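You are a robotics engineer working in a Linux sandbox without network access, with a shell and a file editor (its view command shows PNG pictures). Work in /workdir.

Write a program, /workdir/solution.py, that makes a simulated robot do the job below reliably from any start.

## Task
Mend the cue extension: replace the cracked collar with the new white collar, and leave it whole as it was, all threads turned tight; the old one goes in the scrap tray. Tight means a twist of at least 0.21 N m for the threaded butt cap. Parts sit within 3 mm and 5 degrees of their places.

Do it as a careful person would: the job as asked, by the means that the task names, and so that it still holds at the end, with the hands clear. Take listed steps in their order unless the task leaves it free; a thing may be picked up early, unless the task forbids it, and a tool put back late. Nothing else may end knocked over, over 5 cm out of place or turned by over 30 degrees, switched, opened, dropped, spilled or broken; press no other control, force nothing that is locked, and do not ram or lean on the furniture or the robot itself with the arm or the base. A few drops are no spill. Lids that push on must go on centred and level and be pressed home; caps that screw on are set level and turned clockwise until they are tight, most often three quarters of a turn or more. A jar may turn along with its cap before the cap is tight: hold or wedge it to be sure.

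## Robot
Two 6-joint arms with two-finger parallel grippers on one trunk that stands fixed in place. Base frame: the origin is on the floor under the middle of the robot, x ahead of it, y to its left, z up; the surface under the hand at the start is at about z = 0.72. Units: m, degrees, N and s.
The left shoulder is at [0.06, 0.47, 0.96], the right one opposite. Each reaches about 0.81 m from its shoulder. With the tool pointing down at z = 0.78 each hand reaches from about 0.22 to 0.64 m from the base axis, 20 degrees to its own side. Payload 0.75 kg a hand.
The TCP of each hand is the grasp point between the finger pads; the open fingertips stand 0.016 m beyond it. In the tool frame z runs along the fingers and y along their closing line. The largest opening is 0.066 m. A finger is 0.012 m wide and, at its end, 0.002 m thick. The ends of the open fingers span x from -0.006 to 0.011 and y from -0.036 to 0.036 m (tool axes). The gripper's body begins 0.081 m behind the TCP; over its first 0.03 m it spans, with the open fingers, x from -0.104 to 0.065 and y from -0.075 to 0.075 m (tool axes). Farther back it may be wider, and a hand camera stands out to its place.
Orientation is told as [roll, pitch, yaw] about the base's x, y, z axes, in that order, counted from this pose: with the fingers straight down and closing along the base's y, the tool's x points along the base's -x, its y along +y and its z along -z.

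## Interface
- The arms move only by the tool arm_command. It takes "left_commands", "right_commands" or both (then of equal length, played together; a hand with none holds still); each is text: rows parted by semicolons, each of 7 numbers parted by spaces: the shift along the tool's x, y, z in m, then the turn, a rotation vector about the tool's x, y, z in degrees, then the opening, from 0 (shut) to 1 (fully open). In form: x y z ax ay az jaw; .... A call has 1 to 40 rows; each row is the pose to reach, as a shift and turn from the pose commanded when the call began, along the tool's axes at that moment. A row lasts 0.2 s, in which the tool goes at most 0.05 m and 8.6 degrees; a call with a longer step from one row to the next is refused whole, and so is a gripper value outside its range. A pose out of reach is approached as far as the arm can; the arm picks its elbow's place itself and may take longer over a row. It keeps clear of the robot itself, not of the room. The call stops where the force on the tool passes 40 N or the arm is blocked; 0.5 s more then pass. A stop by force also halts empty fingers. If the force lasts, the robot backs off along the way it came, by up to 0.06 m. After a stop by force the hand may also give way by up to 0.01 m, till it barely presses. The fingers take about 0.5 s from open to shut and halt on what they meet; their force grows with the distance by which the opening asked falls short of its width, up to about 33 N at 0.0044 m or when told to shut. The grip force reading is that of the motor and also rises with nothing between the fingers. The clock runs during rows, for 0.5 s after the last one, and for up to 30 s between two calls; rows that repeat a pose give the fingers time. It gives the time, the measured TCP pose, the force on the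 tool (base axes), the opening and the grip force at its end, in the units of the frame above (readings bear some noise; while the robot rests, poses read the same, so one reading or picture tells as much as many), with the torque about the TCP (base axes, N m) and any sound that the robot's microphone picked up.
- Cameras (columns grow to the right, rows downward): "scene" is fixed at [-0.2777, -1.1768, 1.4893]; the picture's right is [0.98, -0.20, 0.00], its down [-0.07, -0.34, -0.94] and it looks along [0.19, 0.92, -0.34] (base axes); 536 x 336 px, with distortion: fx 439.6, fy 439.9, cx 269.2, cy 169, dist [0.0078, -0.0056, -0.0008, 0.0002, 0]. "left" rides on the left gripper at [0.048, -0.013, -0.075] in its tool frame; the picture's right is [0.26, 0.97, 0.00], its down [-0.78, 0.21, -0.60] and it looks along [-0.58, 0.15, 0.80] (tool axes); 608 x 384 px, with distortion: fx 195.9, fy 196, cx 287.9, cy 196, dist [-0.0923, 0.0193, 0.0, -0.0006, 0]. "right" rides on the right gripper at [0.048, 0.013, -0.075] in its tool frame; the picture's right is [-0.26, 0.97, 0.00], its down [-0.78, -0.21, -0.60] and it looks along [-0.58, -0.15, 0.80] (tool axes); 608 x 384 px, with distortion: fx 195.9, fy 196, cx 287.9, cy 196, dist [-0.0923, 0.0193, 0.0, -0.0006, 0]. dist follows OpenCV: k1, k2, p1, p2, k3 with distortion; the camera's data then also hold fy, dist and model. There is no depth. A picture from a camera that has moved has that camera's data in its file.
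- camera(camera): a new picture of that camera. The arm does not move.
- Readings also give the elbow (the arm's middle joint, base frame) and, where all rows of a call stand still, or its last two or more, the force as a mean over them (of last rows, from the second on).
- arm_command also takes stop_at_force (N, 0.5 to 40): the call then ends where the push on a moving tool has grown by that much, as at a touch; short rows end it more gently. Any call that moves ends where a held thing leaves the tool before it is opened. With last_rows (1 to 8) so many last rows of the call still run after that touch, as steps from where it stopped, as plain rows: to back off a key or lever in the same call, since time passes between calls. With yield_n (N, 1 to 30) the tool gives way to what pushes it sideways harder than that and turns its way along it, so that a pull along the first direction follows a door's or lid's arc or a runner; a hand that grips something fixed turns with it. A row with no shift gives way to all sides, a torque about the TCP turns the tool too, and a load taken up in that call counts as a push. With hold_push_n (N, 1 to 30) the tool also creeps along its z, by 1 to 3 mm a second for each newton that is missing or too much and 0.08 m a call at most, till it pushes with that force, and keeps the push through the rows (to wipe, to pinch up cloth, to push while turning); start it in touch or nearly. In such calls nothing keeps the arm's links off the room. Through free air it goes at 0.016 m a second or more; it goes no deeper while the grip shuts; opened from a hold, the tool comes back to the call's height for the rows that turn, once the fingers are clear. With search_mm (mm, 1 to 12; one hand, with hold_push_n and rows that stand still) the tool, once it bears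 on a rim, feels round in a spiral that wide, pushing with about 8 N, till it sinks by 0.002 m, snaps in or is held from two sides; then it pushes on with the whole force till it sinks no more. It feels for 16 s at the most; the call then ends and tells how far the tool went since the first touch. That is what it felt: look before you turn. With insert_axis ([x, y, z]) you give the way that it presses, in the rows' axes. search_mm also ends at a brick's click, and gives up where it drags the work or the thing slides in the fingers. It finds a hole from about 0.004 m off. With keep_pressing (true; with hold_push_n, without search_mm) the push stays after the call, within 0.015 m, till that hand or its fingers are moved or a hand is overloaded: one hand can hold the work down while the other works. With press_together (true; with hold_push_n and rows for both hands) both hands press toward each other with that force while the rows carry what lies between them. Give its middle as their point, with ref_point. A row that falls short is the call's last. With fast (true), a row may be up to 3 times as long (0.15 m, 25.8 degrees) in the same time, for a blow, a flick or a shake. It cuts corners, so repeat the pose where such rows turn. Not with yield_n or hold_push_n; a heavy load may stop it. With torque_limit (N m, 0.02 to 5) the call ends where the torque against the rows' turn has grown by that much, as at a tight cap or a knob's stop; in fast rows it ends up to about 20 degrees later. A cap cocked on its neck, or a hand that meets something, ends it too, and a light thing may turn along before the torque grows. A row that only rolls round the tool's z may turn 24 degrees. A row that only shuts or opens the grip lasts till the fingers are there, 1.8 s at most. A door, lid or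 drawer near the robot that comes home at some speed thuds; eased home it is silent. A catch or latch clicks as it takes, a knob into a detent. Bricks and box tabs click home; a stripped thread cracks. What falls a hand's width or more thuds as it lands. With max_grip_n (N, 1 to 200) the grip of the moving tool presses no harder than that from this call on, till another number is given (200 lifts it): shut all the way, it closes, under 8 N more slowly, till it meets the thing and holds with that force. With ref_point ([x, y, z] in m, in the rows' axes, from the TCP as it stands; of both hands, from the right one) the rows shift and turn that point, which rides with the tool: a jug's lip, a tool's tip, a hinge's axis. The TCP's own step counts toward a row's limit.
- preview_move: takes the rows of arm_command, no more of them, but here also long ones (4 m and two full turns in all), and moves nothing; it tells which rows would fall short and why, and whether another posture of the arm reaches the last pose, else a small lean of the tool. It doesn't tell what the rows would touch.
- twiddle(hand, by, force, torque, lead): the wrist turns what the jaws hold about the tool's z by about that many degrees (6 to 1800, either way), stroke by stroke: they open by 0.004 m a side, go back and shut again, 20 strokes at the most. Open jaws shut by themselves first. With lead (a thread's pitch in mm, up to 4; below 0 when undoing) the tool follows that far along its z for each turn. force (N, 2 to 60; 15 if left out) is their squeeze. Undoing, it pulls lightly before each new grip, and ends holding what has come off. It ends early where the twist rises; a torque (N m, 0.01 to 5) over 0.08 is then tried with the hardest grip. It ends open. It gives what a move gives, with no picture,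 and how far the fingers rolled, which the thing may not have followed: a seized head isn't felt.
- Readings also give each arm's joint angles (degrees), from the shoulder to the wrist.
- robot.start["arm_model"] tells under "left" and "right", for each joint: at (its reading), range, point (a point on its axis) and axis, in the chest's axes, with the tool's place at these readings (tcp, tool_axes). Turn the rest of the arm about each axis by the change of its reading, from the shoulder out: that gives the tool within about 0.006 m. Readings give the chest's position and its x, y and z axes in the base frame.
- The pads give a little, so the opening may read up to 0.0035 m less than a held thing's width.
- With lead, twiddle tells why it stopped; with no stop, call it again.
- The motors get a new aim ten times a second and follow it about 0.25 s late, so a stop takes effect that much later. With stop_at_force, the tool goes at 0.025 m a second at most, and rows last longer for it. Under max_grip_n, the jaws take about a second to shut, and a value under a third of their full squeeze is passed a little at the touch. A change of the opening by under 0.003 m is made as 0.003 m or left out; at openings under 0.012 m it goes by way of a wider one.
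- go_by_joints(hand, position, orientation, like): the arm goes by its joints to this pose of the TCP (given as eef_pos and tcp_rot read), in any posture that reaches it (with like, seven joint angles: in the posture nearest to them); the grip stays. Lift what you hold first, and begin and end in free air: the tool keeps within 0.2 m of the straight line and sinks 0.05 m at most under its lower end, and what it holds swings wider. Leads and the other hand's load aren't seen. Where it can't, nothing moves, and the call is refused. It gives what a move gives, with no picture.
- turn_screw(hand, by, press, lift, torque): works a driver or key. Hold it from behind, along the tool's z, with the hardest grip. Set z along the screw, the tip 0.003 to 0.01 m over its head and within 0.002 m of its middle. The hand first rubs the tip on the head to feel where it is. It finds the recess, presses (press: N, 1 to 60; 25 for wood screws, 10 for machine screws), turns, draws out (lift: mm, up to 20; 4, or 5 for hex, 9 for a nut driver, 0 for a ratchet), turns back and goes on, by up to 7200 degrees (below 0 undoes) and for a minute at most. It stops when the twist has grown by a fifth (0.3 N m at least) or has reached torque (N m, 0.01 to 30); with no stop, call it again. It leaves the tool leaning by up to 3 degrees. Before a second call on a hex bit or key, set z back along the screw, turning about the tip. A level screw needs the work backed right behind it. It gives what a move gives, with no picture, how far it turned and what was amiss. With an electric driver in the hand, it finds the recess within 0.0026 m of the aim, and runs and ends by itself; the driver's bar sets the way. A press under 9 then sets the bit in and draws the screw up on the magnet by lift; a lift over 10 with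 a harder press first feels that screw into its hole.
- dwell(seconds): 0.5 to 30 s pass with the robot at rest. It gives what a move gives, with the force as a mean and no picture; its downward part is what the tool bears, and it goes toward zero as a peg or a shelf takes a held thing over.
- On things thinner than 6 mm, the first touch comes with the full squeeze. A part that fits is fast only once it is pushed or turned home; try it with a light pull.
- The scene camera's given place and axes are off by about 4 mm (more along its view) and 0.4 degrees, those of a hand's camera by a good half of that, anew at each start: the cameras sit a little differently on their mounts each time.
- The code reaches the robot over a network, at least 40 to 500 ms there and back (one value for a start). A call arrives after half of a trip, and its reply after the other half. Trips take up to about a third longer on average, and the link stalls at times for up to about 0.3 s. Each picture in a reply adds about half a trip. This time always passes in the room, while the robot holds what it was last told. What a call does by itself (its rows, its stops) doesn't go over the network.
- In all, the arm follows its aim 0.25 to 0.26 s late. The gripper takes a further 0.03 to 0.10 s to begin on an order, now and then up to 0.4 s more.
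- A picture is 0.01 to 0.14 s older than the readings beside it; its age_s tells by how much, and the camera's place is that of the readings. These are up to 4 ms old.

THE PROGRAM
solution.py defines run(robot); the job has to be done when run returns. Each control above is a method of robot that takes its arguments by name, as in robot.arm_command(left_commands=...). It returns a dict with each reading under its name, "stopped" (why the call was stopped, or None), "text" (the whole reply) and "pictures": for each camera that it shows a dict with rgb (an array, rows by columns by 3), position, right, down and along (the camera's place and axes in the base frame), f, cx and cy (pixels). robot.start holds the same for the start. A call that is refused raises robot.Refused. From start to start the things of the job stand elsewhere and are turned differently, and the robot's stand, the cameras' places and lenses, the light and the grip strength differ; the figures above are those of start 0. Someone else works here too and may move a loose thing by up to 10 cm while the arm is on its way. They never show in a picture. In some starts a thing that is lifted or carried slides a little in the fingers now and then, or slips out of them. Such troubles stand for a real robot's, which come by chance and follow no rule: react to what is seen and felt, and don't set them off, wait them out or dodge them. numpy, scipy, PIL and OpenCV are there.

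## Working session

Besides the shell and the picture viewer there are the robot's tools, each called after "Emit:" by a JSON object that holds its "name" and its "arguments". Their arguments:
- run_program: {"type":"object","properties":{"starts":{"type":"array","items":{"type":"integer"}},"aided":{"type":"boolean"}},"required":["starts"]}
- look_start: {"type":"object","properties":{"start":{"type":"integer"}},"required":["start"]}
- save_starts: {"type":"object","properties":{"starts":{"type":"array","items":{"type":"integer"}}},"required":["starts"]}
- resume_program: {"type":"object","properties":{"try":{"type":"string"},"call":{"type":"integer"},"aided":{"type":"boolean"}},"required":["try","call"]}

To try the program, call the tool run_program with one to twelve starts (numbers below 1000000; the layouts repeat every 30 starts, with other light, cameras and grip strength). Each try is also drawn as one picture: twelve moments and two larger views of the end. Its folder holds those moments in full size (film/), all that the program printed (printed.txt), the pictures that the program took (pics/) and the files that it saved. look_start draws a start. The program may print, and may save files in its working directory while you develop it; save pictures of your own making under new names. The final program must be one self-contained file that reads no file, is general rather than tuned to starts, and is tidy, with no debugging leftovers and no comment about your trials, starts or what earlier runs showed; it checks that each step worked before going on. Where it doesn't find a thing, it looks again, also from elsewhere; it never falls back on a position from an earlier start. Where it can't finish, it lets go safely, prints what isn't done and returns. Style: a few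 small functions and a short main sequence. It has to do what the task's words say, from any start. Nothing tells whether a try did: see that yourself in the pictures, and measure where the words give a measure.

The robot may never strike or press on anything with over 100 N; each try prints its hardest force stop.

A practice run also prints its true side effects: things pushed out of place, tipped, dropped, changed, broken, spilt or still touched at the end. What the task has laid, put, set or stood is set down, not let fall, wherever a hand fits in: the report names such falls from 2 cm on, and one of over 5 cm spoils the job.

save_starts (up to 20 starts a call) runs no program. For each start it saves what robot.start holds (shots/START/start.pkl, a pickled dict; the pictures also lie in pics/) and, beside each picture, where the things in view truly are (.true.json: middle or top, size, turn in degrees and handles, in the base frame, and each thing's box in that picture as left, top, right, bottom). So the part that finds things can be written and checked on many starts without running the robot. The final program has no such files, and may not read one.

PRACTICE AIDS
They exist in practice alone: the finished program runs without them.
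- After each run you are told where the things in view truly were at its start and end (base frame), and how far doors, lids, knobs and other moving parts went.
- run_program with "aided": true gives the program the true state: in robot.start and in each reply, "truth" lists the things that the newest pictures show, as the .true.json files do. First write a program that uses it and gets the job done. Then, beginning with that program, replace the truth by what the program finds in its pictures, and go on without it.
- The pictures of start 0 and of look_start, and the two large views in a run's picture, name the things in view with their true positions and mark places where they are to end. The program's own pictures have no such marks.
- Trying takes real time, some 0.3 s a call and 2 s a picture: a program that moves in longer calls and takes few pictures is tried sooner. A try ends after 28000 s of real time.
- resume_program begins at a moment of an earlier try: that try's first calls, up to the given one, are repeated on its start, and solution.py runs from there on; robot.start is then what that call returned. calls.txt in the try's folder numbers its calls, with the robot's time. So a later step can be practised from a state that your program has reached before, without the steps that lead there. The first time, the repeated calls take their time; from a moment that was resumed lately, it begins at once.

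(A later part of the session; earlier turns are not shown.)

```bash
cd /workdir; ls; ls runs; cat runs/007_start26/printed.txt | cut -c1-260 | head -200
```

```text
dev
pics
runs
shots
solution.py
start0
003_start26
004_start26
005_start26
006_start26
006_start5
007_start26
  move [-2.1   0.39  3.03] [ 0.28 -0.5  -0.19] F [5.2 4.7 0.8] 
  move [-0.78  0.86 -3.27] [ 0.27  0.36 -0.01] F [-8.4  9.4 -2. ] 
lens [ 50.81 -11.04 -75.26] 0.975
  sight#4 0.74 jump [-0.89 -5.98  0.05] [-1.3  -1.59 -0.52] at [-31.67  34.88 246.78] axis [ 1.23 -1.04]
  move [-1.47 -1.12  0.26] [ 0.14  0.27 -0.12] F [-8.   9.6 -0.2] 
  sight#6 0.75 jump [ 0.13  0.34 -0.36] [0.13 0.08 0.05] at [ -1.34  -0.78 199.9 ] axis [ 6.17 -7.25]
  move [ 1.37 -0.45  0.25] [-0.13 -0.12 -0.07] F [ 0.9 -0.2  4.1] 
  trim [ 0.83  1.08 -0.48] [ 0.27 -0.06 -0.14] F [  9.7 -10.9  -1.9] 
  trim [ 0.3   1.23 -0.81] [ 0.32 -0.01 -0.15] F [  9.4 -10.4  -1.5] 
  trim [ 1.09 -1.65  1.44] [-0.48 -0.04  0.28] F [ 8.7 -9.4 -1.1] 
  trim [-0.76  1.51 -2.79] [0.2  0.17 0.11] F [  8.4 -10.9  -1.6] 
  trim [0.27 0.56 0.01] [0.15 0.   0.11] F [ 3.9 -3.5 -2.5] 
  sight#13 0.79 jump [ 0.14 -0.2  -0.04] [-0.    0.04  0.03] at [  0.42   0.36 165.97] axis [ 6.5  -7.35]
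  grip 0.0267 33.0 [ 0.3  1.2 -2.8]
  move [-0.43  0.28 -3.05] [0.35 0.18 0.01] F [ 2.4 -2.3 -5.3] 
  sight#16 0.75 jump [-0.09 -0.19 -0.25] [-0.   -0.05  0.04] at [ -0.53   0.1  191.71] axis [ 6.41 -7.17]
   #16 [('push-on bumper', [0.414, 0.06, 0.902], 0, -90.0)]
  move [ 2.08 -2.82  3.13] [-0.64 -0.13 -0.03] F [ 6.7 -9.9 -1.9] 
  move [-2.72  0.99  1.19] [-0.06 -0.19  0.28] F [ 0.3 -0.9  3.5] 
   #19 [('push-on bumper', [0.267, 0.08, 0.746], 0, -102.0)]
  move [-0.4  -0.6   3.44] [ 0.21 -0.14 -0.43] F [-7.3 13.  16.2] 
   #21 [('push-on bumper', [0.269, 0.079, 0.729], 0, -103.0)]
  grip 0.0526 0.0 [-0.8 -0.5  0. ]
  move [ 0.07  1.2  -6.87] [ 0.6   0.24 -0.02] F [ 0.6 -0.3 -6.4] 
   #24 [('push-on bumper', [0.269, 0.079, 0.729], 0, -103.0)]
  move [2.7  2.09 0.86] [-0.91 -0.07  0.56] F [ 0.7 -0.5 -6.2] 
  move [-0.4   1.62 -0.9 ] [ 0.37 -0.18 -0.01] F [-10.4  11.6  -1.4] 
  sight#27 0.67 jump [ 0.22 -0.1   0.02] [-0.07 -0.04 -0.05] at [ -0.18   1.52 189.13] axis [0.22 0.3 ]
  move [-0.4  -0.09  0.91] [0.12 0.16 0.02] F [ 1.  -2.1  4.2] 
  sight#29 0.71 jump [-0.33  0.24  0.04] [-0.05  0.05  0.01] at [ -0.74   0.15 144.94] axis [-0.21  0.07]
  trim [-0.07 -0.24 -1.36] [ 0.03  0.04 -0.05] F [ 2.  -1.8  3. ] 
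  roll 150 -149.64226647329562 q6 -150.0 T 0.02 F [-0.3  1.1  2.8] w 0.0526 
  sight#32 0.70 jump [-1.86  0.79  0.27] [-0.36 -0.07  0.29] at [ -2.04   0.89 141.3 ] axis [-0.13 -0.15]
  trim [-0.02 -0.66  0.14] [-0.23 -0.22 -0.19] F [-8.8 10.3 -0.6] 
  grip 0.0294 32.7 [-8.2  8.6  0. ]
  roll -100 99.10851396902444 q6 -51.0 T -0.06 F [-11.5  13.1   1.1] w 0.0294 
  sight#36 0.56 jump [ 0.85 -0.79 -0.52] [ 0.02 -0.15 -0.35] at [  0.13   0.45 143.63] axis [-0.07  0.33]
   #36 [('threaded butt cap', [0.415, 0.06, 0.855], 0, 9.0)]
  roll -100 100.30402055277804 q6 49.0 T -0.02 F [ 1.  -1.9  7.4] w 0.0294 
  sight#38 0.69 jump [0.78 1.16 0.85] [ 0.35  0.37 -0.22] at [ -0.41   0.12 144.69] axis [-0.56  0.52]
   #38 [('threaded butt cap', [0.415, 0.06, 0.855], 0, 109.0)]
  roll -100 99.96005797574696 q6 149.0 T -0.04 F [-0.7  0.3  4.1] w 0.0294 
  sight#40 0.64 jump [-1.02  0.23 -0.42] [-0.22  0.12  0.02] at [ -0.1   -0.47 144.89] axis [-0.44 -0.07]
   #40 [('threaded butt cap', [0.415, 0.06, 0.856], 0, -151.0)]
  move [-0.4  -0.5  -7.99] [0.18 0.23 0.39] F [  7.2  -8.2 -12.1] 
  sight#42 0.61 jump [ 0.3   0.07 -0.07] [-0.06  0.02  0.2 ] at [ -0.1   -0.43 144.83] axis [-0.26  0.12]
   #42 [('threaded butt cap', [0.415, 0.06, 0.856], 0, -151.0)]
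  move [-0.01  0.16 -0.05] [0.01 0.12 0.59] F [ 16.  -18.7  -6.3] 
  grip 0.0525 0.0 [ 3.4 -3.9  1.5]
  roll 300 -300.1033793358555 q6 -150.0 T 0.04 F [ 12.3 -13.1  -2.6] w 0.0525 
  sight#46 0.62 jump [-0.76 -0.51  0.24] [-0.17 -0.26  0.64] at [ -0.6   -0.24 150.63] axis [ 0.71 -0.2 ]
  trim [-1.36 -1.06  0.65] [-0.51 -0.5  -0.29] F [-5.2  5.5  0.1] 
  trim [0.24 0.4  0.12] [-0.46 -0.32 -0.1 ] F [-7.9  9.9  0.2] 
  grip 0.0306 33.1 [-10.4  11.4  -0.3]
  roll -100 99.26529371148183 q6 -51.0 T -0.1 F [-7.8  8.9  4.8] w 0.0301 
  sight#51 0.58 jump [ 0.53 -0.86 -0.57] [ 0.04 -0.23 -0.75] at [  0.09   1.23 144.98] axis [-0.05  0.07]
   #51 [('threaded butt cap', [0.415, 0.06, 0.856], 0, -55.0)]
  roll -100 100.08750952152334 q6 49.0 T -0.06 F [-6.8  7.1  5.5] w 0.0301 
  sight#53 0.72 jump [0.95 0.99 0.71] [ 0.38  0.36 -0.21] at [ -1.11   0.07 145.97] axis [-0.55  0.29]
   #53 [('threaded butt cap', [0.415, 0.06, 0.856], 0, 45.0)]
  roll -100 99.82691863103238 q6 149.0 T -0.04 F [-10.   11.2   0.1] w 0.0301 
  sight#55 0.66 jump [-0.87  0.32  0.14] [-0.19  0.13  0.05] at [  0.24  -1.17 146.3 ] axis [-0.2  -0.39]
   #55 [('threaded butt cap', [0.415, 0.06, 0.857], 0, 144.0)]
  move [-0.19 -1.16 -7.91] [-0.09  0.07  0.59] F [ -1.2   0.4 -19.1] 
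  sight#57 0.65 jump [ 0.37  0.09 -0.12] [-0.06  0.05  0.26] at [  0.18  -1.08 146.27] axis [-0.12 -0.15]
   #57 [('threaded butt cap', [0.415, 0.06, 0.857], 0, 145.0)]
  move [ 0.17  0.06 -0.07] [0.3  0.08 0.33] F [ 6.6 -7.3 -1.8] 
  grip 0.053 0.1 [ 2.9 -3.6  1.2]
  roll 300 -299.7555695626917 q6 -151.0 T 0.01 F [  8.5 -10.5   0. ] w 0.053 
  sight#61 0.65 jump [-0.82 -0.49 -0.07] [-0.13 -0.35  0.29] at [  0.29   0.88 146.41] axis [0.29 0.59]
  trim [-1.18  1.38 -2.32] [ 0.38  0.21 -0.29] F [ 9.4 -9.5 -0.3] 
  trim [ 0.74 -0.8   0.78] [-0.23  0.03 -0.09] F [-2.7  3.5 -3.2] 
  trim [-0.29  0.84  0.89] [0.24 0.27 0.29] F [ 0.7 -1.2 -0.3] 
  trim [ 1.11 -0.66  0.77] [-0.21 -0.11  0.1 ] F [ 7.2 -7.3  1.2] 
  trim [-0.96  1.64 -3.58] [ 0.18  0.29 -0.32] F [ 4.  -5.7 -2.4] 
  trim [ 0.82 -0.09  1.44] [-0.1   0.06  0.12] F [-2.8  3.7 -3.9] 
  trim [ 0.73 -0.22  1.68] [ 0.02 -0.15 -0.  ] F [ 1.7 -1.5 -2.1] 
  trim [ 0.02  0.4  -0.85] [ 0.05 -0.08 -0.  ] F [ 8.9 -8.7  0.5] 
  grip 0.0307 33.6 [ 4.5 -5.5 -0.6]
  roll -100 99.28795773618334 q6 -52.0 T -0.06 F [ 8.2 -8.9  4. ] w 0.0307 
  sight#72 0.61 jump [ 0.78 -0.93 -0.99] [ 0.02 -0.17 -0.49] at [  0.12  -0.12 144.32] axis [0.05 0.1 ]
   #72 [('threaded butt cap', [0.415, 0.06, 0.857], 0, -117.0)]
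  roll -100 100.07877676527451 q6 48.0 T -0.04 F [ 8.2 -9.7  3.1] w 0.0307 
  sight#74 0.68 jump [0.8  0.97 1.1 ] [ 0.38  0.33 -0.15] at [  0.08   0.17 145.47] axis [-0.17  0.45]
   #74 [('threaded butt cap', [0.415, 0.06, 0.858], 0, -17.0)]
  roll -100 99.95976722034823 q6 148.0 T -0.04 F [ 3.6 -2.3  0.3] w 0.0307 
  sight#76 0.61 jump [-0.81  0.31 -0.19] [-0.18  0.13  0.15] at [ -0.23  -0.04 145.79] axis [-0.34  0.04]
   #76 [('threaded butt cap', [0.415, 0.06, 0.858], 0, 83.0)]
  move [-0.44 -0.01 -8.01] [0.11 0.37 0.19] F [  4.9  -5.5 -20.9] 
  sight#78 0.65 jump [ 0.19  0.12 -0.09] [-0.05 -0.03  0.3 ] at [ -0.25   0.11 145.69] axis [-0.34  0.06]
   #78 [('threaded butt cap', [0.415, 0.06, 0.858], 0, 83.0)]
  move [-0.03  0.11 -0.09] [ 0.34 -0.01  0.46] F [ 15.4 -15.9 -15.5] 
  grip 0.0528 0.0 [ 3.2 -2.9  1.4]
  roll 300 -299.7446439566531 q6 -151.0 T 0.0 F [ 11.7 -13.7  -0.6] w 0.0528 
  sight#82 0.66 jump [-1.13 -0.49  0.25] [-0.23 -0.19  0.15] at [ -0.47  -0.23 160.24] axis [ 1.2  -0.58]
  move [-0.77 -2.7   2.33] [-0.23 -0.17 -0.22] F [-9.7 10.4 -0.9] 
  trim [-0.83  1.07 -2.51] [ 0.13  0.13 -0.12] F [ 3.1 -4.1  2.7] 
  trim [-0.35  0.19 -1.  ] [ 0.    0.06 -0.11] F [-7.2  7.8 -0.7] 
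  grip 0.0298 32.8 [-7.2  8.1  0.1]
  roll -100 99.405291305632 q6 -52.0 T -0.07 F [-11.7  13.    0.3] w 0.0298 
  sight#88 0.58 jump [ 0.72 -0.8  -0.76] [ 0.07 -0.3  -0.65] at [  0.18   0.22 147.42] axis [-0.14  0.26]
   #88 [('threaded butt cap', [0.415, 0.06, 0.858], 0, -177.0)]
  roll -100 100.07886548328813 q6 48.0 T -0.07 F [-10.1  10.6   0.3] w 0.0296 
  sight#90 0.69 jump [0.9  0.84 0.72] [0.39 0.32 0.25] at [ -0.29   0.2  148.5 ] axis [-0.67  0.6 ]
   #90 [('threaded butt cap', [0.415, 0.06, 0.859], 0, -77.0)]
  roll -100 99.87884590378192 q6 148.0 T -0.05 F [-7.2  7.2  1.6] w 0.0296 
  sight#92 0.60 jump [-0.92  0.52 -0.23] [-0.23  0.23  0.01] at [ -0.19  -0.48 148.52] axis [-0.73  0.18]
   #92 [('threaded butt cap', [0.415, 0.06, 0.859], 0, 23.0)]
  move [-0.46 -0.23 -8.09] [0.17 0.5  0.4 ] F [ 15.7 -17.   -8.3] 
  sight#94 0.61 jump [ 0.13 -0.04 -0.09] [-0.06 -0.06  0.16] at [ -0.32  -0.27 148.34] axis [-0.44  0.1 ]
   #94 [('threaded butt cap', [0.415, 0.06, 0.859], 0, 24.0)]
  move [-0.22  0.17 -0.16] [-0.01 -0.07  0.35] F [ 15.2 -17.6  -5.3] 
  grip 0.0525 0.1 [ 3.1 -2.9  1.1]
  roll 300 -299.59520101834994 q6 -152.0 T 0.01 F [ 7.2 -8.3 -0.8] w 0.0525 
  sight#98 0.64 jump [-1.05 -0.    0.23] [-0.06 -0.19  0.26] at [  0.88   0.23 156.6 ] axis [ 1.15 -0.35]
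  trim [ 0.22 -0.48  1.17] [-0.54 -0.79 -0.42] F [-0.2 -0.9  3.6] 
  trim [ 0.95  0.32 -0.77] [-0.43 -0.27 -0.12] F [-10.4  10.9  -0.5] 
  trim [ 0.97  0.29 -0.77] [-0.42 -0.26 -0.12] F [-8.9  9.7 -1.2] 
  trim [0.83 0.92 0.67] [-0.02 -0.02  0.2 ] F [-3.1  2.7  2.2] 
  trim [ 0.16  0.8  -0.23] [ 0.09 -0.04  0.19] F [-3.3  5.6  2.1] 
  trim [ 0.55 -0.48 -1.09] [-0.18 -0.15 -0.  ] F [ 3.1 -2.3  1.9] 
  trim [-2.3   0.25 -1.28] [ 0.33  0.36 -0.02] F [-8.4 10.4 -1.3] 
  trim [-0.97 -1.1  -0.52] [-0.01 -0.01 -0.1 ] F [-2.8  1.7 -0.6] 
  grip 0.0298 33.1 [-5.2  6.7  0. ]
  roll -100 99.50419631258674 q6 -52.0 T -0.1 F [-5.9  7.5  4.6] w 0.0298 
  sight#109 0.61 jump [ 0.72 -1.17 -0.79] [-0.04 -0.29 -0.57] at [  0.04   0.97 146.83] axis [0.02 0.52]
   #109 [('threaded butt cap', [0.415, 0.06, 0.859], 0, 120.0)]
  roll -100 100.05832183203225 q6 48.0 T -0.03 F [-8.8  9.4  1.3] w 0.0296 
  sight#111 0.70 jump [1.1  0.51 0.97] [ 0.4   0.33 -0.16] at [ -0.61  -0.09 147.81] axis [-0.38  0.8 ]
   #111 [('threaded butt cap', [0.415, 0.06, 0.86], 0, -142.0)]
  roll -100 99.62757166959165 q6 147.0 T 0.01 F [-3.5  3.4  1.5] w 0.0296 
  sight#113 0.64 jump [-0.8   0.68 -0.12] [-0.14  0.26  0.24] at [  0.37  -1.   148.15] axis [-0.23  0.22]
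   #113 [('threaded butt cap', [0.415, 0.06, 0.86], 0, -42.0)]
  move [-0.26 -0.06 -3.5 ] [0.12 0.13 0.7 ] F [ 11.7 -13.8  -2.9] 
  sight#115 0.61 jump [-0.11  0.05  0.13] [-0.16 -0.08  0.27] at [ -0.37  -0.01 152.77] axis [-0.05 -0.04]
   #115 [('threaded butt cap', [0.415, 0.06, 0.865], 1, -42.0)]
  move [0.18 0.84 3.97] [-0.06 -0.17  0.59] F [-9.4  9.1 -0.1] 
  grip 0.0526 0.1 [ 2.2 -2.5  0.6]
  roll 300 -300.0257703510494 q6 -152.0 T 0.01 F [ 0.7 -1.2  2.7] w 0.0526 
  sight#119 0.67 jump [-0.6  -0.73  0.06] [-0.16 -0.34  0.17] at [  1.19  -2.2  151.89] axis [ 0.64 -0.37]
  trim [-1.42  1.05 -1.06] [ 0.1   0.31 -0.19] F [-0.4 -0.1  1.5] 
  trim [-0.13  0.94 -0.03] [ 0.11 -0.02 -0.28] F [-9.2  9.2 -1. ] 
  trim [ 0.76 -0.15  0.71] [-0.14 -0.24  0.02] F [-6.   5.8  1.4] 
  trim [ 0.76 -0.12  0.21] [-0.14 -0.26  0.09] F [ 1.5 -0.5  2.2] 
  trim [-0.48  0.81 -1.71] [0.02 0.05 0.1 ] F [ 0.9 -0.5  1.5] 
  trim [-0.19 -0.29  1.3 ] [-0.09  0.11  0.21] F [-5.2  5.2  1.2] 
  grip 0.0307 32.7 [-10.1  11.8   0.3]
  roll -100 97.7889947569613 q6 -54.0 T 0.01 F [ 4.  -3.4  1.5] w 0.0 stopped in row 5 (left hand): the held thing left the tool; 
  sight#128 0.59 jump [ 0.6  -0.62 -0.73] [ 0.11 -0.2  -0.25] at [ 18.58  15.19 149.74] axis [0.64 0.75]
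   #128 [('threaded butt cap', [0.415, 0.06, 0.86], 0, -85.0)]
  roll -100 99.35829702291667 q6 45.0 T -0.03 F [-1.3  3.5 -0.7] w 0.0 
  sight#130 0.65 jump [ 0.73  0.39 -0.13] [ 0.39  0.37 -0.16] at [ 21.73  19.08 148.89] axis [0.35 1.49]
   #130 [('threaded butt cap', [0.415, 0.06, 0.86], 0, -96.0)]
  roll -100 100.25384784447554 q6 145.0 T -0.02 F [ 3.9 -2.9  0.8] w 0.0 
  sight#132 0.57 jump [-1.25  0.9   0.76] [-0.17  0.17 -0.17] at [ 19.42  18.78 149.66] axis [-0.01  1.14]
   #132 [('threaded butt cap', [0.415, 0.06, 0.86], 0, -118.0)]
  move [15.6  14.09 -0.43] [ 0.45 -0.44  2.6 ] F [ 17.5 -11.8  -3.4] 
  sight#134 0.60 jump [ 0.12 -0.32 -0.31] [-0.13 -0.11  0.34] at [ 15.72  13.78 156.92] axis [0.54 0.33]
   #134 [('threaded butt cap', [0.415, 0.06, 0.86], 0, -118.0)]
  roll 150 -149.74159768907654 q6 -1.0 T 0.01 F [ 4.1  0.4 -5.1] w 0.0 
  move [-13.6  -12.4   -2.11] [-0.28  0.47 -2.22] F [ 1.3 -1.4 -5.1] 
  sight#137 0.66 jump [ 2.06 -0.93 -0.34] [ 0.13 -0.17  0.03] at [-11.54 -13.33 187.55] axis [-0.3  -0.15]
   #137 [('threaded butt cap', [0.415, 0.06, 0.86], 0, -62.0)]
  move [-1.4  -1.02  4.13] [-0.64 -0.26  0.22] F [ 6.6 -8.3 -2.3] 
  move [ 2.6   0.58 -0.27] [ 0.04 -0.08 -0.6 ] F [ 0.5 -1.8  3.5] 
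   #140 [('threaded butt cap', [0.415, 0.06, 0.86], 0, -62.0)]
  move [-0.06  0.29  0.19] [0.07 0.02 0.19] F [1.2 0.4 7.7] 
   #142 [('threaded butt cap', [0.415, 0.06, 0.86], 0, -62.0)]
  grip 0.0523 0.0 [-1.6  0.6  1.8]
  move [ 0.52 -1.58  0.43] [-0.26 -0.22  0.31] F [ 2.5 -4.2 -6.1] 
   #145 [('threaded butt cap', [0.415, 0.06, 0.86], 0, -62.0)]
  move [-0.41  1.48 -2.78] [0.34 0.32 0.22] F [ 0.1 -0.5 -5.9] 
blue
  move [ 0.6   1.46 -1.06] [0.21 0.13 0.03] F [-8.8  9.6 -0.8] 
  sight#148 0.70 jump [-0.2  -0.09  0.05] [-0.02  0.04  0.06] at [  0.51   1.24 189.  ] axis [ 6.37 -7.31]
  move [1.16 0.18 1.33] [-0.16  0.02  0.22] F [ 1.4 -0.5  3.9] 
  sight#150 0.79 jump [-0.1  -0.59  0.4 ] [ 0.05  0.05 -0.03] at [  1.18  -0.54 151.01] axis [ 6.49 -7.59]
  move [ 0.63 -0.12  1.4 ] [0.05 0.17 0.01] F [1.3 0.1 3.6] 
  trim [-0.85 -0.76 -0.29] [ 0.05  0.19 -0.11] F [ 1.2 -1.3  3.4] 
  trim [-0.31 -0.02 -1.1 ] [ 0.33 -0.05 -0.26] F [ 1.7 -1.4 -3.1] 
  trim [-1.23 -0.68 -0.89] [ 0.05  0.22 -0.11] F [ 7.2 -7.8 -2.4] 
  trim [-1.24 -0.77 -0.6 ] [ 0.03  0.21 -0.11] F [-0.3 -0.2 -4.5] 
  trim [ 1.27 -0.35 -0.16] [ 0.11 -0.4  -0.03] F [ 1.6 -3.  -3.3] 
  trim [-0.15 -0.47  0.23] [-0.03 -0.    0.12] F [ 5.7 -6.9 -3.9] 
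  sight#158 0.80 jump [ 0.14 -0.05  0.14] [0.1  0.02 0.02] at [  0.11  -0.66 134.65] axis [ 6.52 -7.43]
  grip 0.0299 33.1 [ 3.3 -4.3 -0.5]
  sight#160 0.79 jump [ 0.3  -0.06 -0.09] [0.04 0.07 0.01] at [  0.33  -0.21 134.85] axis [ 6.18 -7.48]
   #160 [('blue inlay ring', [0.415, 0.06, 0.84], 0, -89.0)]
  move [  0.09   0.31 -52.1 ] [0.63 0.54 0.17] F [ 6.4 -8.1  4.5] stopped in row 5 (left hand): the force on the tool passed i
  sight#162 0.81 jump [-0.14  0.19  0.  ] [ 0.02  0.07 -0.01] at [  0.06   0.36 135.18] axis [ 5.94 -6.85]
   #162 [('blue inlay ring', [0.415, 0.06, 0.84], 1, -87.0)]
  move [ 144.1  -158.61  -35.04] [-1.54 -1.28  1.19] F [-3.4  4.  -0.8] stopped in row 3 (left hand): the force on the tool passed i
  move [ 128.59 -141.93   92.15] [-0.81 -0.82  1.13] F [-3.2  2.4  6.4] stopped in row 3 (left hand): the force on the tool passed i
   #165 [('blue inlay ring', [0.415, 0.06, 0.84], 0, -98.0)]
Traceback (most recent call last):
  File "solution.py", line 266, in run
```

```bash
cd /workdir; cat dev/core2.py
```

```text
import cv2
import numpy as np
from scipy.ndimage import gaussian_filter1d, map_coordinates
from scipy.spatial.transform import Rotation

UP = np.array([0.0, 0.0, 1.0])
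DOWN_AXES = np.diag([-1.0, 1.0, -1.0])
JOINTS = [0, 1, 3, 4, 5, 6]
BLUE, GREEN, RED, BRASS, BLACK, WHITE = range(6)
RING = 0.0158

def turn(v): return Rotation.from_rotvec(v).as_matrix()
def turn_of(R): return Rotation.from_matrix(R).as_rotvec()
def unit(v): return v / np.linalg.norm(v, axis=-1, keepdims=True)
def hand_axes(yaw, lean=0.0):
    return turn(UP * np.radians(yaw)) @ turn([0, -np.radians(lean), 0]) @ DOWN_AXES

class View:
    def __init__(self, picture, R, eye):
        self.pic, self.R, self.eye = picture, R, eye
        rgb = picture["rgb"].astype("f4")
        px = rgb[:150].reshape(-1, 3); m = px.mean(1)
        self.img = rgb / np.median(px[(m > 100) & (np.ptp(px, axis=1) < 0.3 * m)], 0)
        h, s, v = cv2.split(cv2.cvtColor(self.img, cv2.COLOR_RGB2HSV))
        self.kinds = np.stack([(h>190)&(h<250)&(s>.22)&(v>.15),(h>100)&(h<170)&(s>.35)&(v>.12),((h<16)|(h>320))&(s>.3)&(v>.2),(h>28)&(h<60)&(s>.5)&(v>.25),(v<.33),(v>1.1)&(s<.2)],-1).astype('f4')
    def project(self, X):
        p = self.pic; Y = (X - self.eye) @ self.R
        x, y = Y[..., 0] / Y[..., 2], Y[..., 1] / Y[..., 2]
        k1, k2, p1, p2, k3 = p["dist"]; r2 = x * x + y * y
        g = 1 + r2 * (k1 + r2 * (k2 + r2 * k3))
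        return np.stack([p["f"] * (x * g + 2 * p1 * x * y + p2 * (r2 + 2 * x * x)) + p["cx"],
                         p["fy"] * (y * g + p1 * (r2 + 2 * y * y) + 2 * p2 * x * y) + p["cy"]], -1)
    def edges(self, u, n, kind, reach):
        s = np.arange(-reach - 2, reach + 2.01, 0.5); r = np.arange(len(u)); prof = 0
        for k in (-0.7, 0.7, 0):
            P = (u[:, None] + s[None, :, None] * n[:, None] + k * (n[:, ::-1] * [-1, 1])[:, None]).astype("f4")
            prof = prof + cv2.remap(self.img, P[..., 0], P[..., 1], cv2.INTER_CUBIC) / 3
        c = map_coordinates(self.kinds, [P[..., 1], P[..., 0], np.broadcast_to(kind[:, None], P.shape[:2])], order=1)
        g = np.linalg.norm(gaussian_filter1d(prof, 1.0, axis=1, order=1), axis=2) * 2
        mid = g[:, 4:-4]
        score = mid * np.clip(c[:, 1:-7] - c[:, 7:-1], 0, 1) * (mid >= g[:, 3:-5]) * (mid >= g[:, 5:-3])
        i = score.argmax(1) + 4; a, b, c = g[r, i - 1], g[r, i], g[r, i + 1]
        return s[i] + 0.25 * (a - c) / np.minimum(a - 2 * b + c, -1e-6), np.clip(score.max(1) / 0.08, 0, 1) ** 2

def outline(view, model, R, p):
    X, T, N, kind = model((view.eye - p) @ R)
    X = X @ R.T + p; u = view.project(X)
    D = np.stack([(view.project(X + 1e-5 * e) - u) / 1e-5 for e in np.eye(3)], -1)
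    t = unit(np.einsum("nij,nj->ni", D, T @ R.T)); n = t[:, ::-1] * [-1, 1]
    G = np.einsum("ni,nij->nj", n, D); sign = np.sign((G * (N @ R.T)).sum(1))[:, None]
    ok = (u[:, 0] > 3) & (u[:, 0] < view.img.shape[1] - 4) & (u[:, 1] > 3) & (u[:, 1] < view.img.shape[0] - 4)
    return X[ok], u[ok], (n * sign)[ok], (G * sign)[ok], kind[ok]

def fit(view, model, R, p, shift, tilt, reaches=(8, 8, 6, 4, 3, 2, 2, 2)):
    prior = np.diag(1 / np.r_[np.ones(3) * shift, np.radians(np.ones(3) * tilt)] ** 2); moved = np.zeros(6)
    for reach in reaches:
        X, u, n, G, kind = outline(view, model, R, p)
        if len(X) < 6: return R, p, 0.0, None
        m, w = view.edges(u, n, kind, reach); good = (w > .1) & (np.abs(m) < 1)
        w = w / (1 + (4 * m / reach) ** 2) / (0.2 * reach) ** 2
        J = np.hstack([G, np.cross(X - p, G)])
        step = np.linalg.solve(J.T @ (w[:, None] * J) + prior, J.T @ (w * m) - prior @ moved)
        moved += step; p = p + step[:3]; R = turn(step[3:]) @ R
    return R, p, good.mean(), J.T @ (w[:, None] * J)

def gather(parts):
    X, T, N, seen, kind = [np.concatenate(a) for a in zip(*[(X, X * 0 + T, X * 0 + N, np.broadcast_to(s, len(X)), np.full(len(X), k)) for X, T, N, s, k in parts])]
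    return X[seen], T[seen], N[seen], kind[seen]
def circle(eye, centre, r, kind, which, n=24):
    a = np.arange(n) * 2 * np.pi / n; u = np.stack([np.cos(a), np.sin(a), 0 * a], 1)
    front = u @ (eye - centre) > r + 0.003
    N, seen = {"out": (u, True), "in": (-u, True), "far": (u, ~front), "foot": (-UP, front)}[which]
    return [(centre + r * u, np.cross(UP, u), N, seen, kind)]
def flanks(eye, r, z0, z1, kind, n=4):
    d = np.hypot(*eye[:2]); out = []
    for s in (-1, 1):
        b = np.arctan2(eye[1], eye[0]) + s * np.arccos(min(r / d, 1)); u = np.array([np.cos(b), np.sin(b), 0])
        out.append((r * u + np.outer(z0 + np.linspace(.25, .75, n) * (z1 - z0), UP), UP, u, d > 1.3 * r, kind))
    return out
def behind_box(X, eye, lo, hi):
    a, b = (np.array(lo) - X) / (eye - X), (np.array(hi) - X) / (eye - X)
    return np.maximum(a, b).min(1) > np.maximum(np.minimum(a, b).max(1), 0.008)
def behind_column(X, eye, r, top):
    d = eye - X; t = np.clip(-(X * d)[:, :2].sum(1) / (d[:, :2] ** 2).sum(1), 0, (top - X[:, 2]) / d[:, 2])
    return np.linalg.norm((X + t[:, None] * d)[:, :2], axis=1) < r
STACK = [(.073, .101, RED, RING), (.101, .115, BRASS, RING), (.115, .125, BLUE, RING), (.125, .145, GREEN, .0156)]
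def vise(top):
    def model(eye):
        half = np.array([0.03987, 0.0599, 0]); parts = []
        for a, b in ((0, 1), (1, 0)):
            for s in (-1, 1):
                out, along = s * np.eye(3)[b], np.eye(3)[a]; facing = eye @ out > half[b]
                X = out * half[b] + np.outer(np.linspace(-.84, .84, 14) * half[a], along) + UP * (0.0005 if facing else 0.00825)
                parts.append((X, along, out + (-UP if facing else UP), True, BLUE))
                parts += circle(eye, np.array([0.0299 * s, 0.0499 * (2 * a - 1), 0.0116]), 0.00345, BLUE, "in", 8)
        parts = [(X, T, N, ~(behind_box(X, eye, [-.024, -.04, 0], [.024, .04, .042]) | behind_column(X, eye, .018, top)), k) for X, T, N, s, k in parts]
        for z0, z1, kind, r in STACK:
            if z1 < top + .001: parts += flanks(eye, r, z0, z1, kind) + circle(eye, UP * z0, r, kind, "foot")
        if top > .16: parts += circle(eye, UP * .159, .0136, BLACK, "far")
        return gather(parts)
    return model
def fingers(width):
    def model(eye):
        f = np.linspace(.1, 1, 8)[:, None]; parts = []
        A, dA = np.array([8.63, 2.66, 16]) / 1e3, np.array([4.08, 8.47, -20]) / 1e3
        B, dB = np.array([-.9, -.15, 16]) / 1e3, np.array([-7.33, 2.05, -20]) / 1e3
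        for m in (np.array([1, 1, 1]), np.array([1, -1, 1])):
            for X, T, N in [(A + f * dA, dA, [1, 0, 0]), (B + f * dB, dB, [-1, -1, 0]), (B + np.outer(np.linspace(.2, .8, 4), [A[0] - B[0], 0, 0]), [1, 0, 0], [0, -1, 1])]:
                parts.append(((X + [0, width / 2, 0]) * m, T * m, N * m, True, BLACK))
        return gather(parts)
    return model


PLAY = np.radians([0.10, 0.75, 0.28, 0.12, 0.08, 0.12])
SAG = np.radians([0, -1.1, -0.45, 0, 0, 0])
def skew(v): return np.cross(np.eye(3), v)
class Arm:
    def __init__(self, robot, side):
        self.robot, self.side = robot, side; start = robot.start
        m = start["arm_model"][side]; C = np.array(start["chest axes"]).T; c = np.array(start["chest position"])
        self.q0 = np.radians(m["at"])[JOINTS]; self.points = np.array(m["point"])[JOINTS] @ C.T + c
        self.axes = unit(np.array(m["axis"])[JOINTS] @ C.T)
        self.low, self.high = (np.radians(m["range"])[JOINTS] + np.radians([4, -4])).T; self.low[2] = np.radians(27)
        self.tool = C @ m["tcp"] + c, turn(turn_of(C @ np.array(m["tool_axes"]).T))
        self.read(start); self.slack = np.zeros(6); self.jaw = 1.0
        s = 1 if side == "left" else -1
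        self.lens_R = turn(turn_of(np.array([[.256*s,.9667,0],[-.7757,.2054*s,-.5967],[-.5768,.1527*s,.8024]]).T))
        self.lens = np.array([.048, -.0127 * s, -.0752])
        self.error = np.zeros(12); self.doubt = np.diag(np.r_[np.radians([.5, .5, .5, 2, 3, 2]), [.006] * 3, np.radians([.3] * 3)] ** 2)
    def fk(self, q):
        R, t, A, P = np.eye(3), np.zeros(3), [], []
        for a, p, r in zip(self.axes, self.points, turn(self.axes * (q - self.q0)[:, None])):
            A.append(R @ a); P.append(R @ p + t); t = t + R @ (p - r @ p); R = R @ r
        p = R @ self.tool[0] + t
        return p, R @ self.tool[1], np.vstack([np.cross(A, p - np.array(P)).T, np.transpose(A)])
    def true(self, q):
        p, R, J = self.fk(q + self.error[:6])
        return p + self.error[6:9], turn(self.error[9:]) @ R, J
    def pose(self): return self.true(self.q)[:2]
    def ik(self, p, R, q, slop=(.1, .1, .1, .1, .1, .5), stiff=1e3, fk=None):
        W = 1 / np.r_[np.array(slop[:3]) / 1e3, np.radians(slop[3:])]; D = np.ones(6) / np.radians(stiff); seed = q
        for _ in range(25):
            p0, R0, J = (fk or self.true)(q); e = W * np.r_[p - p0, turn_of(R @ R0.T)]; J = W[:, None] * J
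            free = np.ones(6, bool)
            for _ in range(2):
                step = np.linalg.solve((J * free).T @ (J * free) + np.diag(D ** 2 + 100), free * (J.T @ e + D ** 2 * (seed - q)))
                held = (q <= self.low) & (step < 0) | (q >= self.high) & (step > 0)
                if not held.any(): break
                free &= ~held
            q = np.clip(q + step / max(1, np.abs(step).max() / .3), np.minimum(self.low, q), np.maximum(self.high, q))
            if np.abs(step).max() < 1e-4: break
        return q
    def read(self, reply):
        s = self.side; self.reply = reply
        R = Rotation.from_euler("xyz", reply[s + "_tcp_rot"], degrees=True).as_matrix() @ DOWN_AXES
        self.q = self.ik(np.array(reply[s + "_eef_pos"]), R, np.radians(reply[s + "_joint angles"])[JOINTS], (.15, .15, .15, .06, .06, .06), .1, self.fk)
        self.width = reply[s + "_gripper_width"]; self.force = np.array(reply[s + "_ft_force"]); self.torque = reply[s + "_wrist_torque"][2]
    def look(self):
        out = self.robot.camera(camera=self.side); p, R = self.pose()
        out['est'] = dict(p=p, R=R, lens=self.lens, lens_R=self.lens_R, width=self.width)
        return View(out["pictures"][self.side], R @ self.lens_R, p + R @ self.lens)
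    def find_lens(self):
        view = self.look(); p, R = self.pose()
        _, p1, share, _ = fit(view, fingers(self.width), R, p, .004, .001, (12, 12, 8, 6, 4, 3, 2, 2))
        self.lens = self.lens - R.T @ (p1 - p); print('lens', self.lens * 1e3, share)
    def sight(self, Rv, pv, top):
        view = self.look(); R1, p1, share, info = fit(view, vise(top), Rv, pv, .01, 3)
        p, R, J = self.true(self.q)
        H = np.block([[np.eye(3), skew(p - p1)], [np.zeros((3, 3)), np.eye(3)]]) @ np.hstack([J, np.eye(6)])
        self.doubt += np.diag(np.r_[np.radians([.02, .05, .05, .2, .2, .2]), [.0005] * 3, np.radians([.05] * 3)] ** 2)
        K = self.doubt @ H.T @ np.linalg.inv(H @ self.doubt @ H.T + np.linalg.inv(info + np.eye(6)))
        self.error = self.error + K @ np.r_[pv - p1, turn_of(Rv @ R1.T)]; self.doubt -= K @ H @ self.doubt
        p2, R2 = self.pose(); view.R, view.eye = R2 @ self.lens_R, p2 + R2 @ self.lens
        self.robot.log[-1][2]['est'].update(p=p2, R=R2)
        print('  sight#%d %.2f' % (len(self.robot.log) - 1, share), 'jump', (p2 - p) * 1e3, np.degrees(turn_of(R2 @ R.T)), 'at', (p2 - pv) * 1e3, 'axis', np.degrees(R2[:2, 2]))
        return view
    def send(self, rows, **options):
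        text = ";".join(" ".join("%.6f" % v for v in row) for row in rows)
        self.read(self.robot.arm_command(**{self.side + "_commands": text}, **options))
    def follow(self, path, hold=1, **options):
        before, slack, rows = self.q, self.slack, []
        p0, R0, _ = self.fk(before + SAG + slack); last = before
        for q in path:
            turned = np.abs(q - last) > np.radians(.05)
            slack = np.where(turned, np.sign(q - last) * PLAY, slack); last = np.where(turned, q, last)
            p, R, _ = self.fk(q + SAG + slack); rows.append([*(R0.T @ (p - p0)), *np.degrees(turn_of(R0.T @ R)), self.jaw])
        self.send(rows + rows[-1:] * hold, **options)
        moved = np.abs(self.q - before) > np.radians(.3)
        self.slack = np.where(moved, slack, np.clip(slack + path[-1] - self.q, -PLAY, PLAY))
    def move(self, p, R, jaw=None, step=.03, **options):
        self.jaw = self.jaw if jaw is None else jaw
        p0, R0 = self.pose(); w = turn_of(R @ R0.T); path = [self.q]
        n = int(np.ceil(max(np.linalg.norm(p - p0) / step, np.linalg.norm(w) / np.radians(5.5), 1)))
        for f in np.arange(1, n + 1) / n: path.append(self.ik(p0 + f * (p - p0), turn(f * w) @ R0, path[-1]))
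        self.follow(path[1:], **options); self.report('move', p, R)
    def report(self, what, p, R):
        p1, R1 = self.pose(); print('  %s' % what, (p1 - p) * 1e3, np.degrees(turn_of(R1 @ R.T)), 'F', self.force, (self.reply['stopped'] or '')[:60])
    def settle(self, p, R, tol=.0007, ztol=.0015, **options):
        for i in range(8):
            p1, R1 = self.pose(); e = p1 - p
            if np.hypot(*e[:2]) < tol and abs(e[2]) < ztol and np.linalg.norm(turn_of(R1 @ R.T)[:2]) < np.radians(.8): return
            if np.linalg.norm(e) > .012: self.move(p, R, **options); continue
            q = self.ik(p, R, self.q, (.2, .2, ztol * 300, .4, .4, 2), [2, .25, 2, 2, 2, 2])
            self.follow([q]); self.report('trim', p, R)
    def grip(self, jaw, **options):
        self.jaw = jaw; self.send([[0] * 6 + [jaw]] * 2, **options); print('  grip', self.width, self.reply[self.side + '_gripper_force'], self.force)
    def roll(self, angle, speed=20, **options):
        n = int(np.ceil(abs(angle) / speed)); q = self.q
        self.send([[0, 0, 0, 0, 0, angle * i / n, self.jaw] for i in range(1, n + 1)], **options)
        print('  roll', angle, np.degrees(self.q - q)[5], 'q6', np.degrees(self.q[5]).round(), 'T', self.torque, 'F', self.force, 'w', self.width, (self.reply['stopped'] or '')[:60])
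```

```bash
cd /workdir; cat dev/exp3.py dev/wrap.py dev/geo.py dev/mont.py
```

```text
def truth(robot,names):
    for n,k,o in robot.log[::-1]:
        if o.get('truth'):
            r=[t for t in o['truth'] if any(w in t['name'] for w in names)]
            print('   #%d'%(len(robot.log)-1),[(t['name'],t['centre'],t['tilt'],t['yaw']) for t in r]); return r
def run(robot):
    a=Arm(robot,'left'); b=Arm(robot,'right'); pv=np.array([.415,.06,.72]); Rv=np.eye(3)
    b.move(np.array([.28,-.3,1.05]),hand_axes(0))
    yaw=-49; V=hand_axes(yaw); Ln=hand_axes(yaw,10)
    a.move(pv+[-.03,.04,.25],V); a.find_lens(); a.sight(Rv,pv,.165)
    a.move(pv+UP*.2,Ln); a.sight(Rv,pv,.165)
    a.settle(pv+UP*.166,Ln); a.sight(Rv,pv,.165); a.settle(pv+UP*.166,Ln)
    a.grip(0); a.move(pv+UP*.195,Ln,step=.005); a.sight(Rv,pv,.145); truth(robot,['bump'])
    def park(spot,z,lean,name):
        spot=np.array([*spot,.72]); R=hand_axes(np.degrees(np.arctan2(spot[1]-.47,spot[0]-.06)),lean)
        a.move(spot+UP*.17,R); a.move(spot+UP*(z+.015),R); a.look(); truth(robot,[name])
        a.move(spot+UP*(z-.004),R,step=.005); a.look(); truth(robot,[name])
        a.grip(.8); a.move(spot+UP*(z+.04),R); a.look(); truth(robot,[name]); a.move(spot+UP*.19,R)
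    park([.27,.08],.019,10,'bump')
    a.move(pv+UP*.19,V); a.sight(Rv,pv,.145)
    a.settle(pv+UP*.144,V); a.sight(Rv,pv,.145); a.settle(pv+UP*.144,V)
    for k in range(6):
        a.roll(150 if k==0 else 300); a.sight(Rv,pv,.125); R=hand_axes(np.degrees(np.arctan2(*-a.pose()[1][1::-1,0])))
        a.settle(pv+UP*(.144+.001*k),R); a.grip(0)
        for j in range(3):
            a.roll(-100); a.sight(Rv,pv,.125); truth(robot,['cap'])
        p,R=a.pose(); R=hand_axes(np.degrees(np.arctan2(*-R[1::-1,0])))
        a.move(pv+UP*(p[2]-.72+.008),R,step=.004); a.sight(Rv,pv,.125); truth(robot,['cap'])
        if a.pose()[0][2]-p[2]>.005: break
        a.move(p,R); a.grip(.8)
    a.roll(150); a.move(pv+UP*.19,V,step=.005); a.sight(Rv,pv,.125); truth(robot,['cap'])
    park([.27,.15],.019,0,'cap')
    for (name,z0,z1,lean),spot in zip([('blue',.115,.125,10),('brass',.101,.115,10),('sleeve',.073,.101,10),('silver',.063,.073,10),('cracked',.045,.063,25)],[(.27,.22),(.34,.21),(.34,.02),(.41,.22),(.47,.17)]):
        print(name); R=hand_axes(yaw,lean); g=z0+(.0025 if z1-z0<.015 else .007)+.016*np.cos(np.radians(lean))
        off=-R[:,2]*.016; tip=pv+UP*(z0+(.003 if z1-z0<.015 else .008)); t=tip+off-R[:,0]*.003
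        a.move(t*[1,1,0]+UP*.91,R); a.sight(Rv,pv,z1)
        a.move(t+UP*.015,R); a.sight(Rv,pv,z1); a.settle(t,R,ztol=.001); a.sight(Rv,pv,z1); a.settle(t,R,ztol=.001)
        a.grip(0); a.sight(Rv,pv,z0); truth(robot,[name])
        a.move(t+UP*(.168-z0),R,step=.008); a.sight(Rv,pv,z0); truth(robot,[name])
        park(spot,t[2]-.72-z0,lean,name)
    a.move(pv+[-.1,.08,.25],V); a.look()

import pickle
np.set_printoptions(precision=2,suppress=True,linewidth=200)
class Logged:
    def __init__(s,robot):
        s.r=robot; s.start=robot.start; s.log=[('start',{},robot.start)]; s.Refused=robot.Refused
    def __getattr__(s,name):
        def call(**k):
            out=getattr(s.r,name)(**k); s.log.append((name,k,out)); return out
        return call
_run=run
def run(robot):
    L=Logged(robot)
    try: _run(L)
    finally: pickle.dump(L.log,open('log.pkl','wb'))
import numpy as np, cv2, pickle
from scipy.spatial.transform import Rotation as Rot
R0=np.diag([-1.,1,-1])
def rpy(r): return Rot.from_euler('xyz',r,degrees=True).as_matrix()@R0
def camR(p): return np.array([p['right'],p['down'],p['along']]).T
def projc(p,X):
    x=X[...,0]/X[...,2]; y=X[...,1]/X[...,2]; k1,k2,p1,p2,k3=p['dist']; r2=x*x+y*y
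    g=1+k1*r2+k2*r2*r2+k3*r2**3
    return np.stack([p['f']*(x*g+2*p1*x*y+p2*(r2+2*x*x))+p['cx'],p['fy']*(y*g+p1*(r2+2*y*y)+2*p2*x*y)+p['cy']],-1)
def proj(p,X,R=None,c=None):
    R=camR(p) if R is None else R; c=p['position'] if c is None else c
    return projc(p,(np.asarray(X)-c)@R)
def circ(c,r,n=48):
    a=np.linspace(0,2*np.pi,n); return np.array(c)+r*np.stack([np.cos(a),np.sin(a),0*a],1)
def load(run): return pickle.load(open(f'/workdir/runs/{run}/log.pkl','rb'))
import pickle,cv2,numpy as np,sys
# usage: mont.py run cols scale idx...
def pics(run):
    log=pickle.load(open(f'runs/{run}/log.pkl','rb'))
    return [(i,c,p) for i,(n,k,o) in enumerate(log) if n!='start' for c,p in o.get('pictures',{}).items()]
if __name__=='__main__':
    P=pics(sys.argv[1]); cols=int(sys.argv[2]); sc=float(sys.argv[3]); idx=[int(a) for a in sys.argv[4:]] or range(len(P))
    ims=[]
    for j in idx:
        i,c,p=P[j]; im=cv2.resize(p['rgb'],(608,384))[::-1,::-1]; im=cv2.resize(im,None,fx=sc,fy=sc,interpolation=cv2.INTER_CUBIC).copy()
        cv2.putText(im,f'{j}/{i}',(5,20),0,0.6,(255,255,0),2); ims.append(im)
    while len(ims)%cols: ims.append(ims[0]*0)
    cv2.imwrite('/tmp/m.png',np.vstack([np.hstack(ims[i:i+cols]) for i in range(0,len(ims),cols)])[...,::-1])
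```

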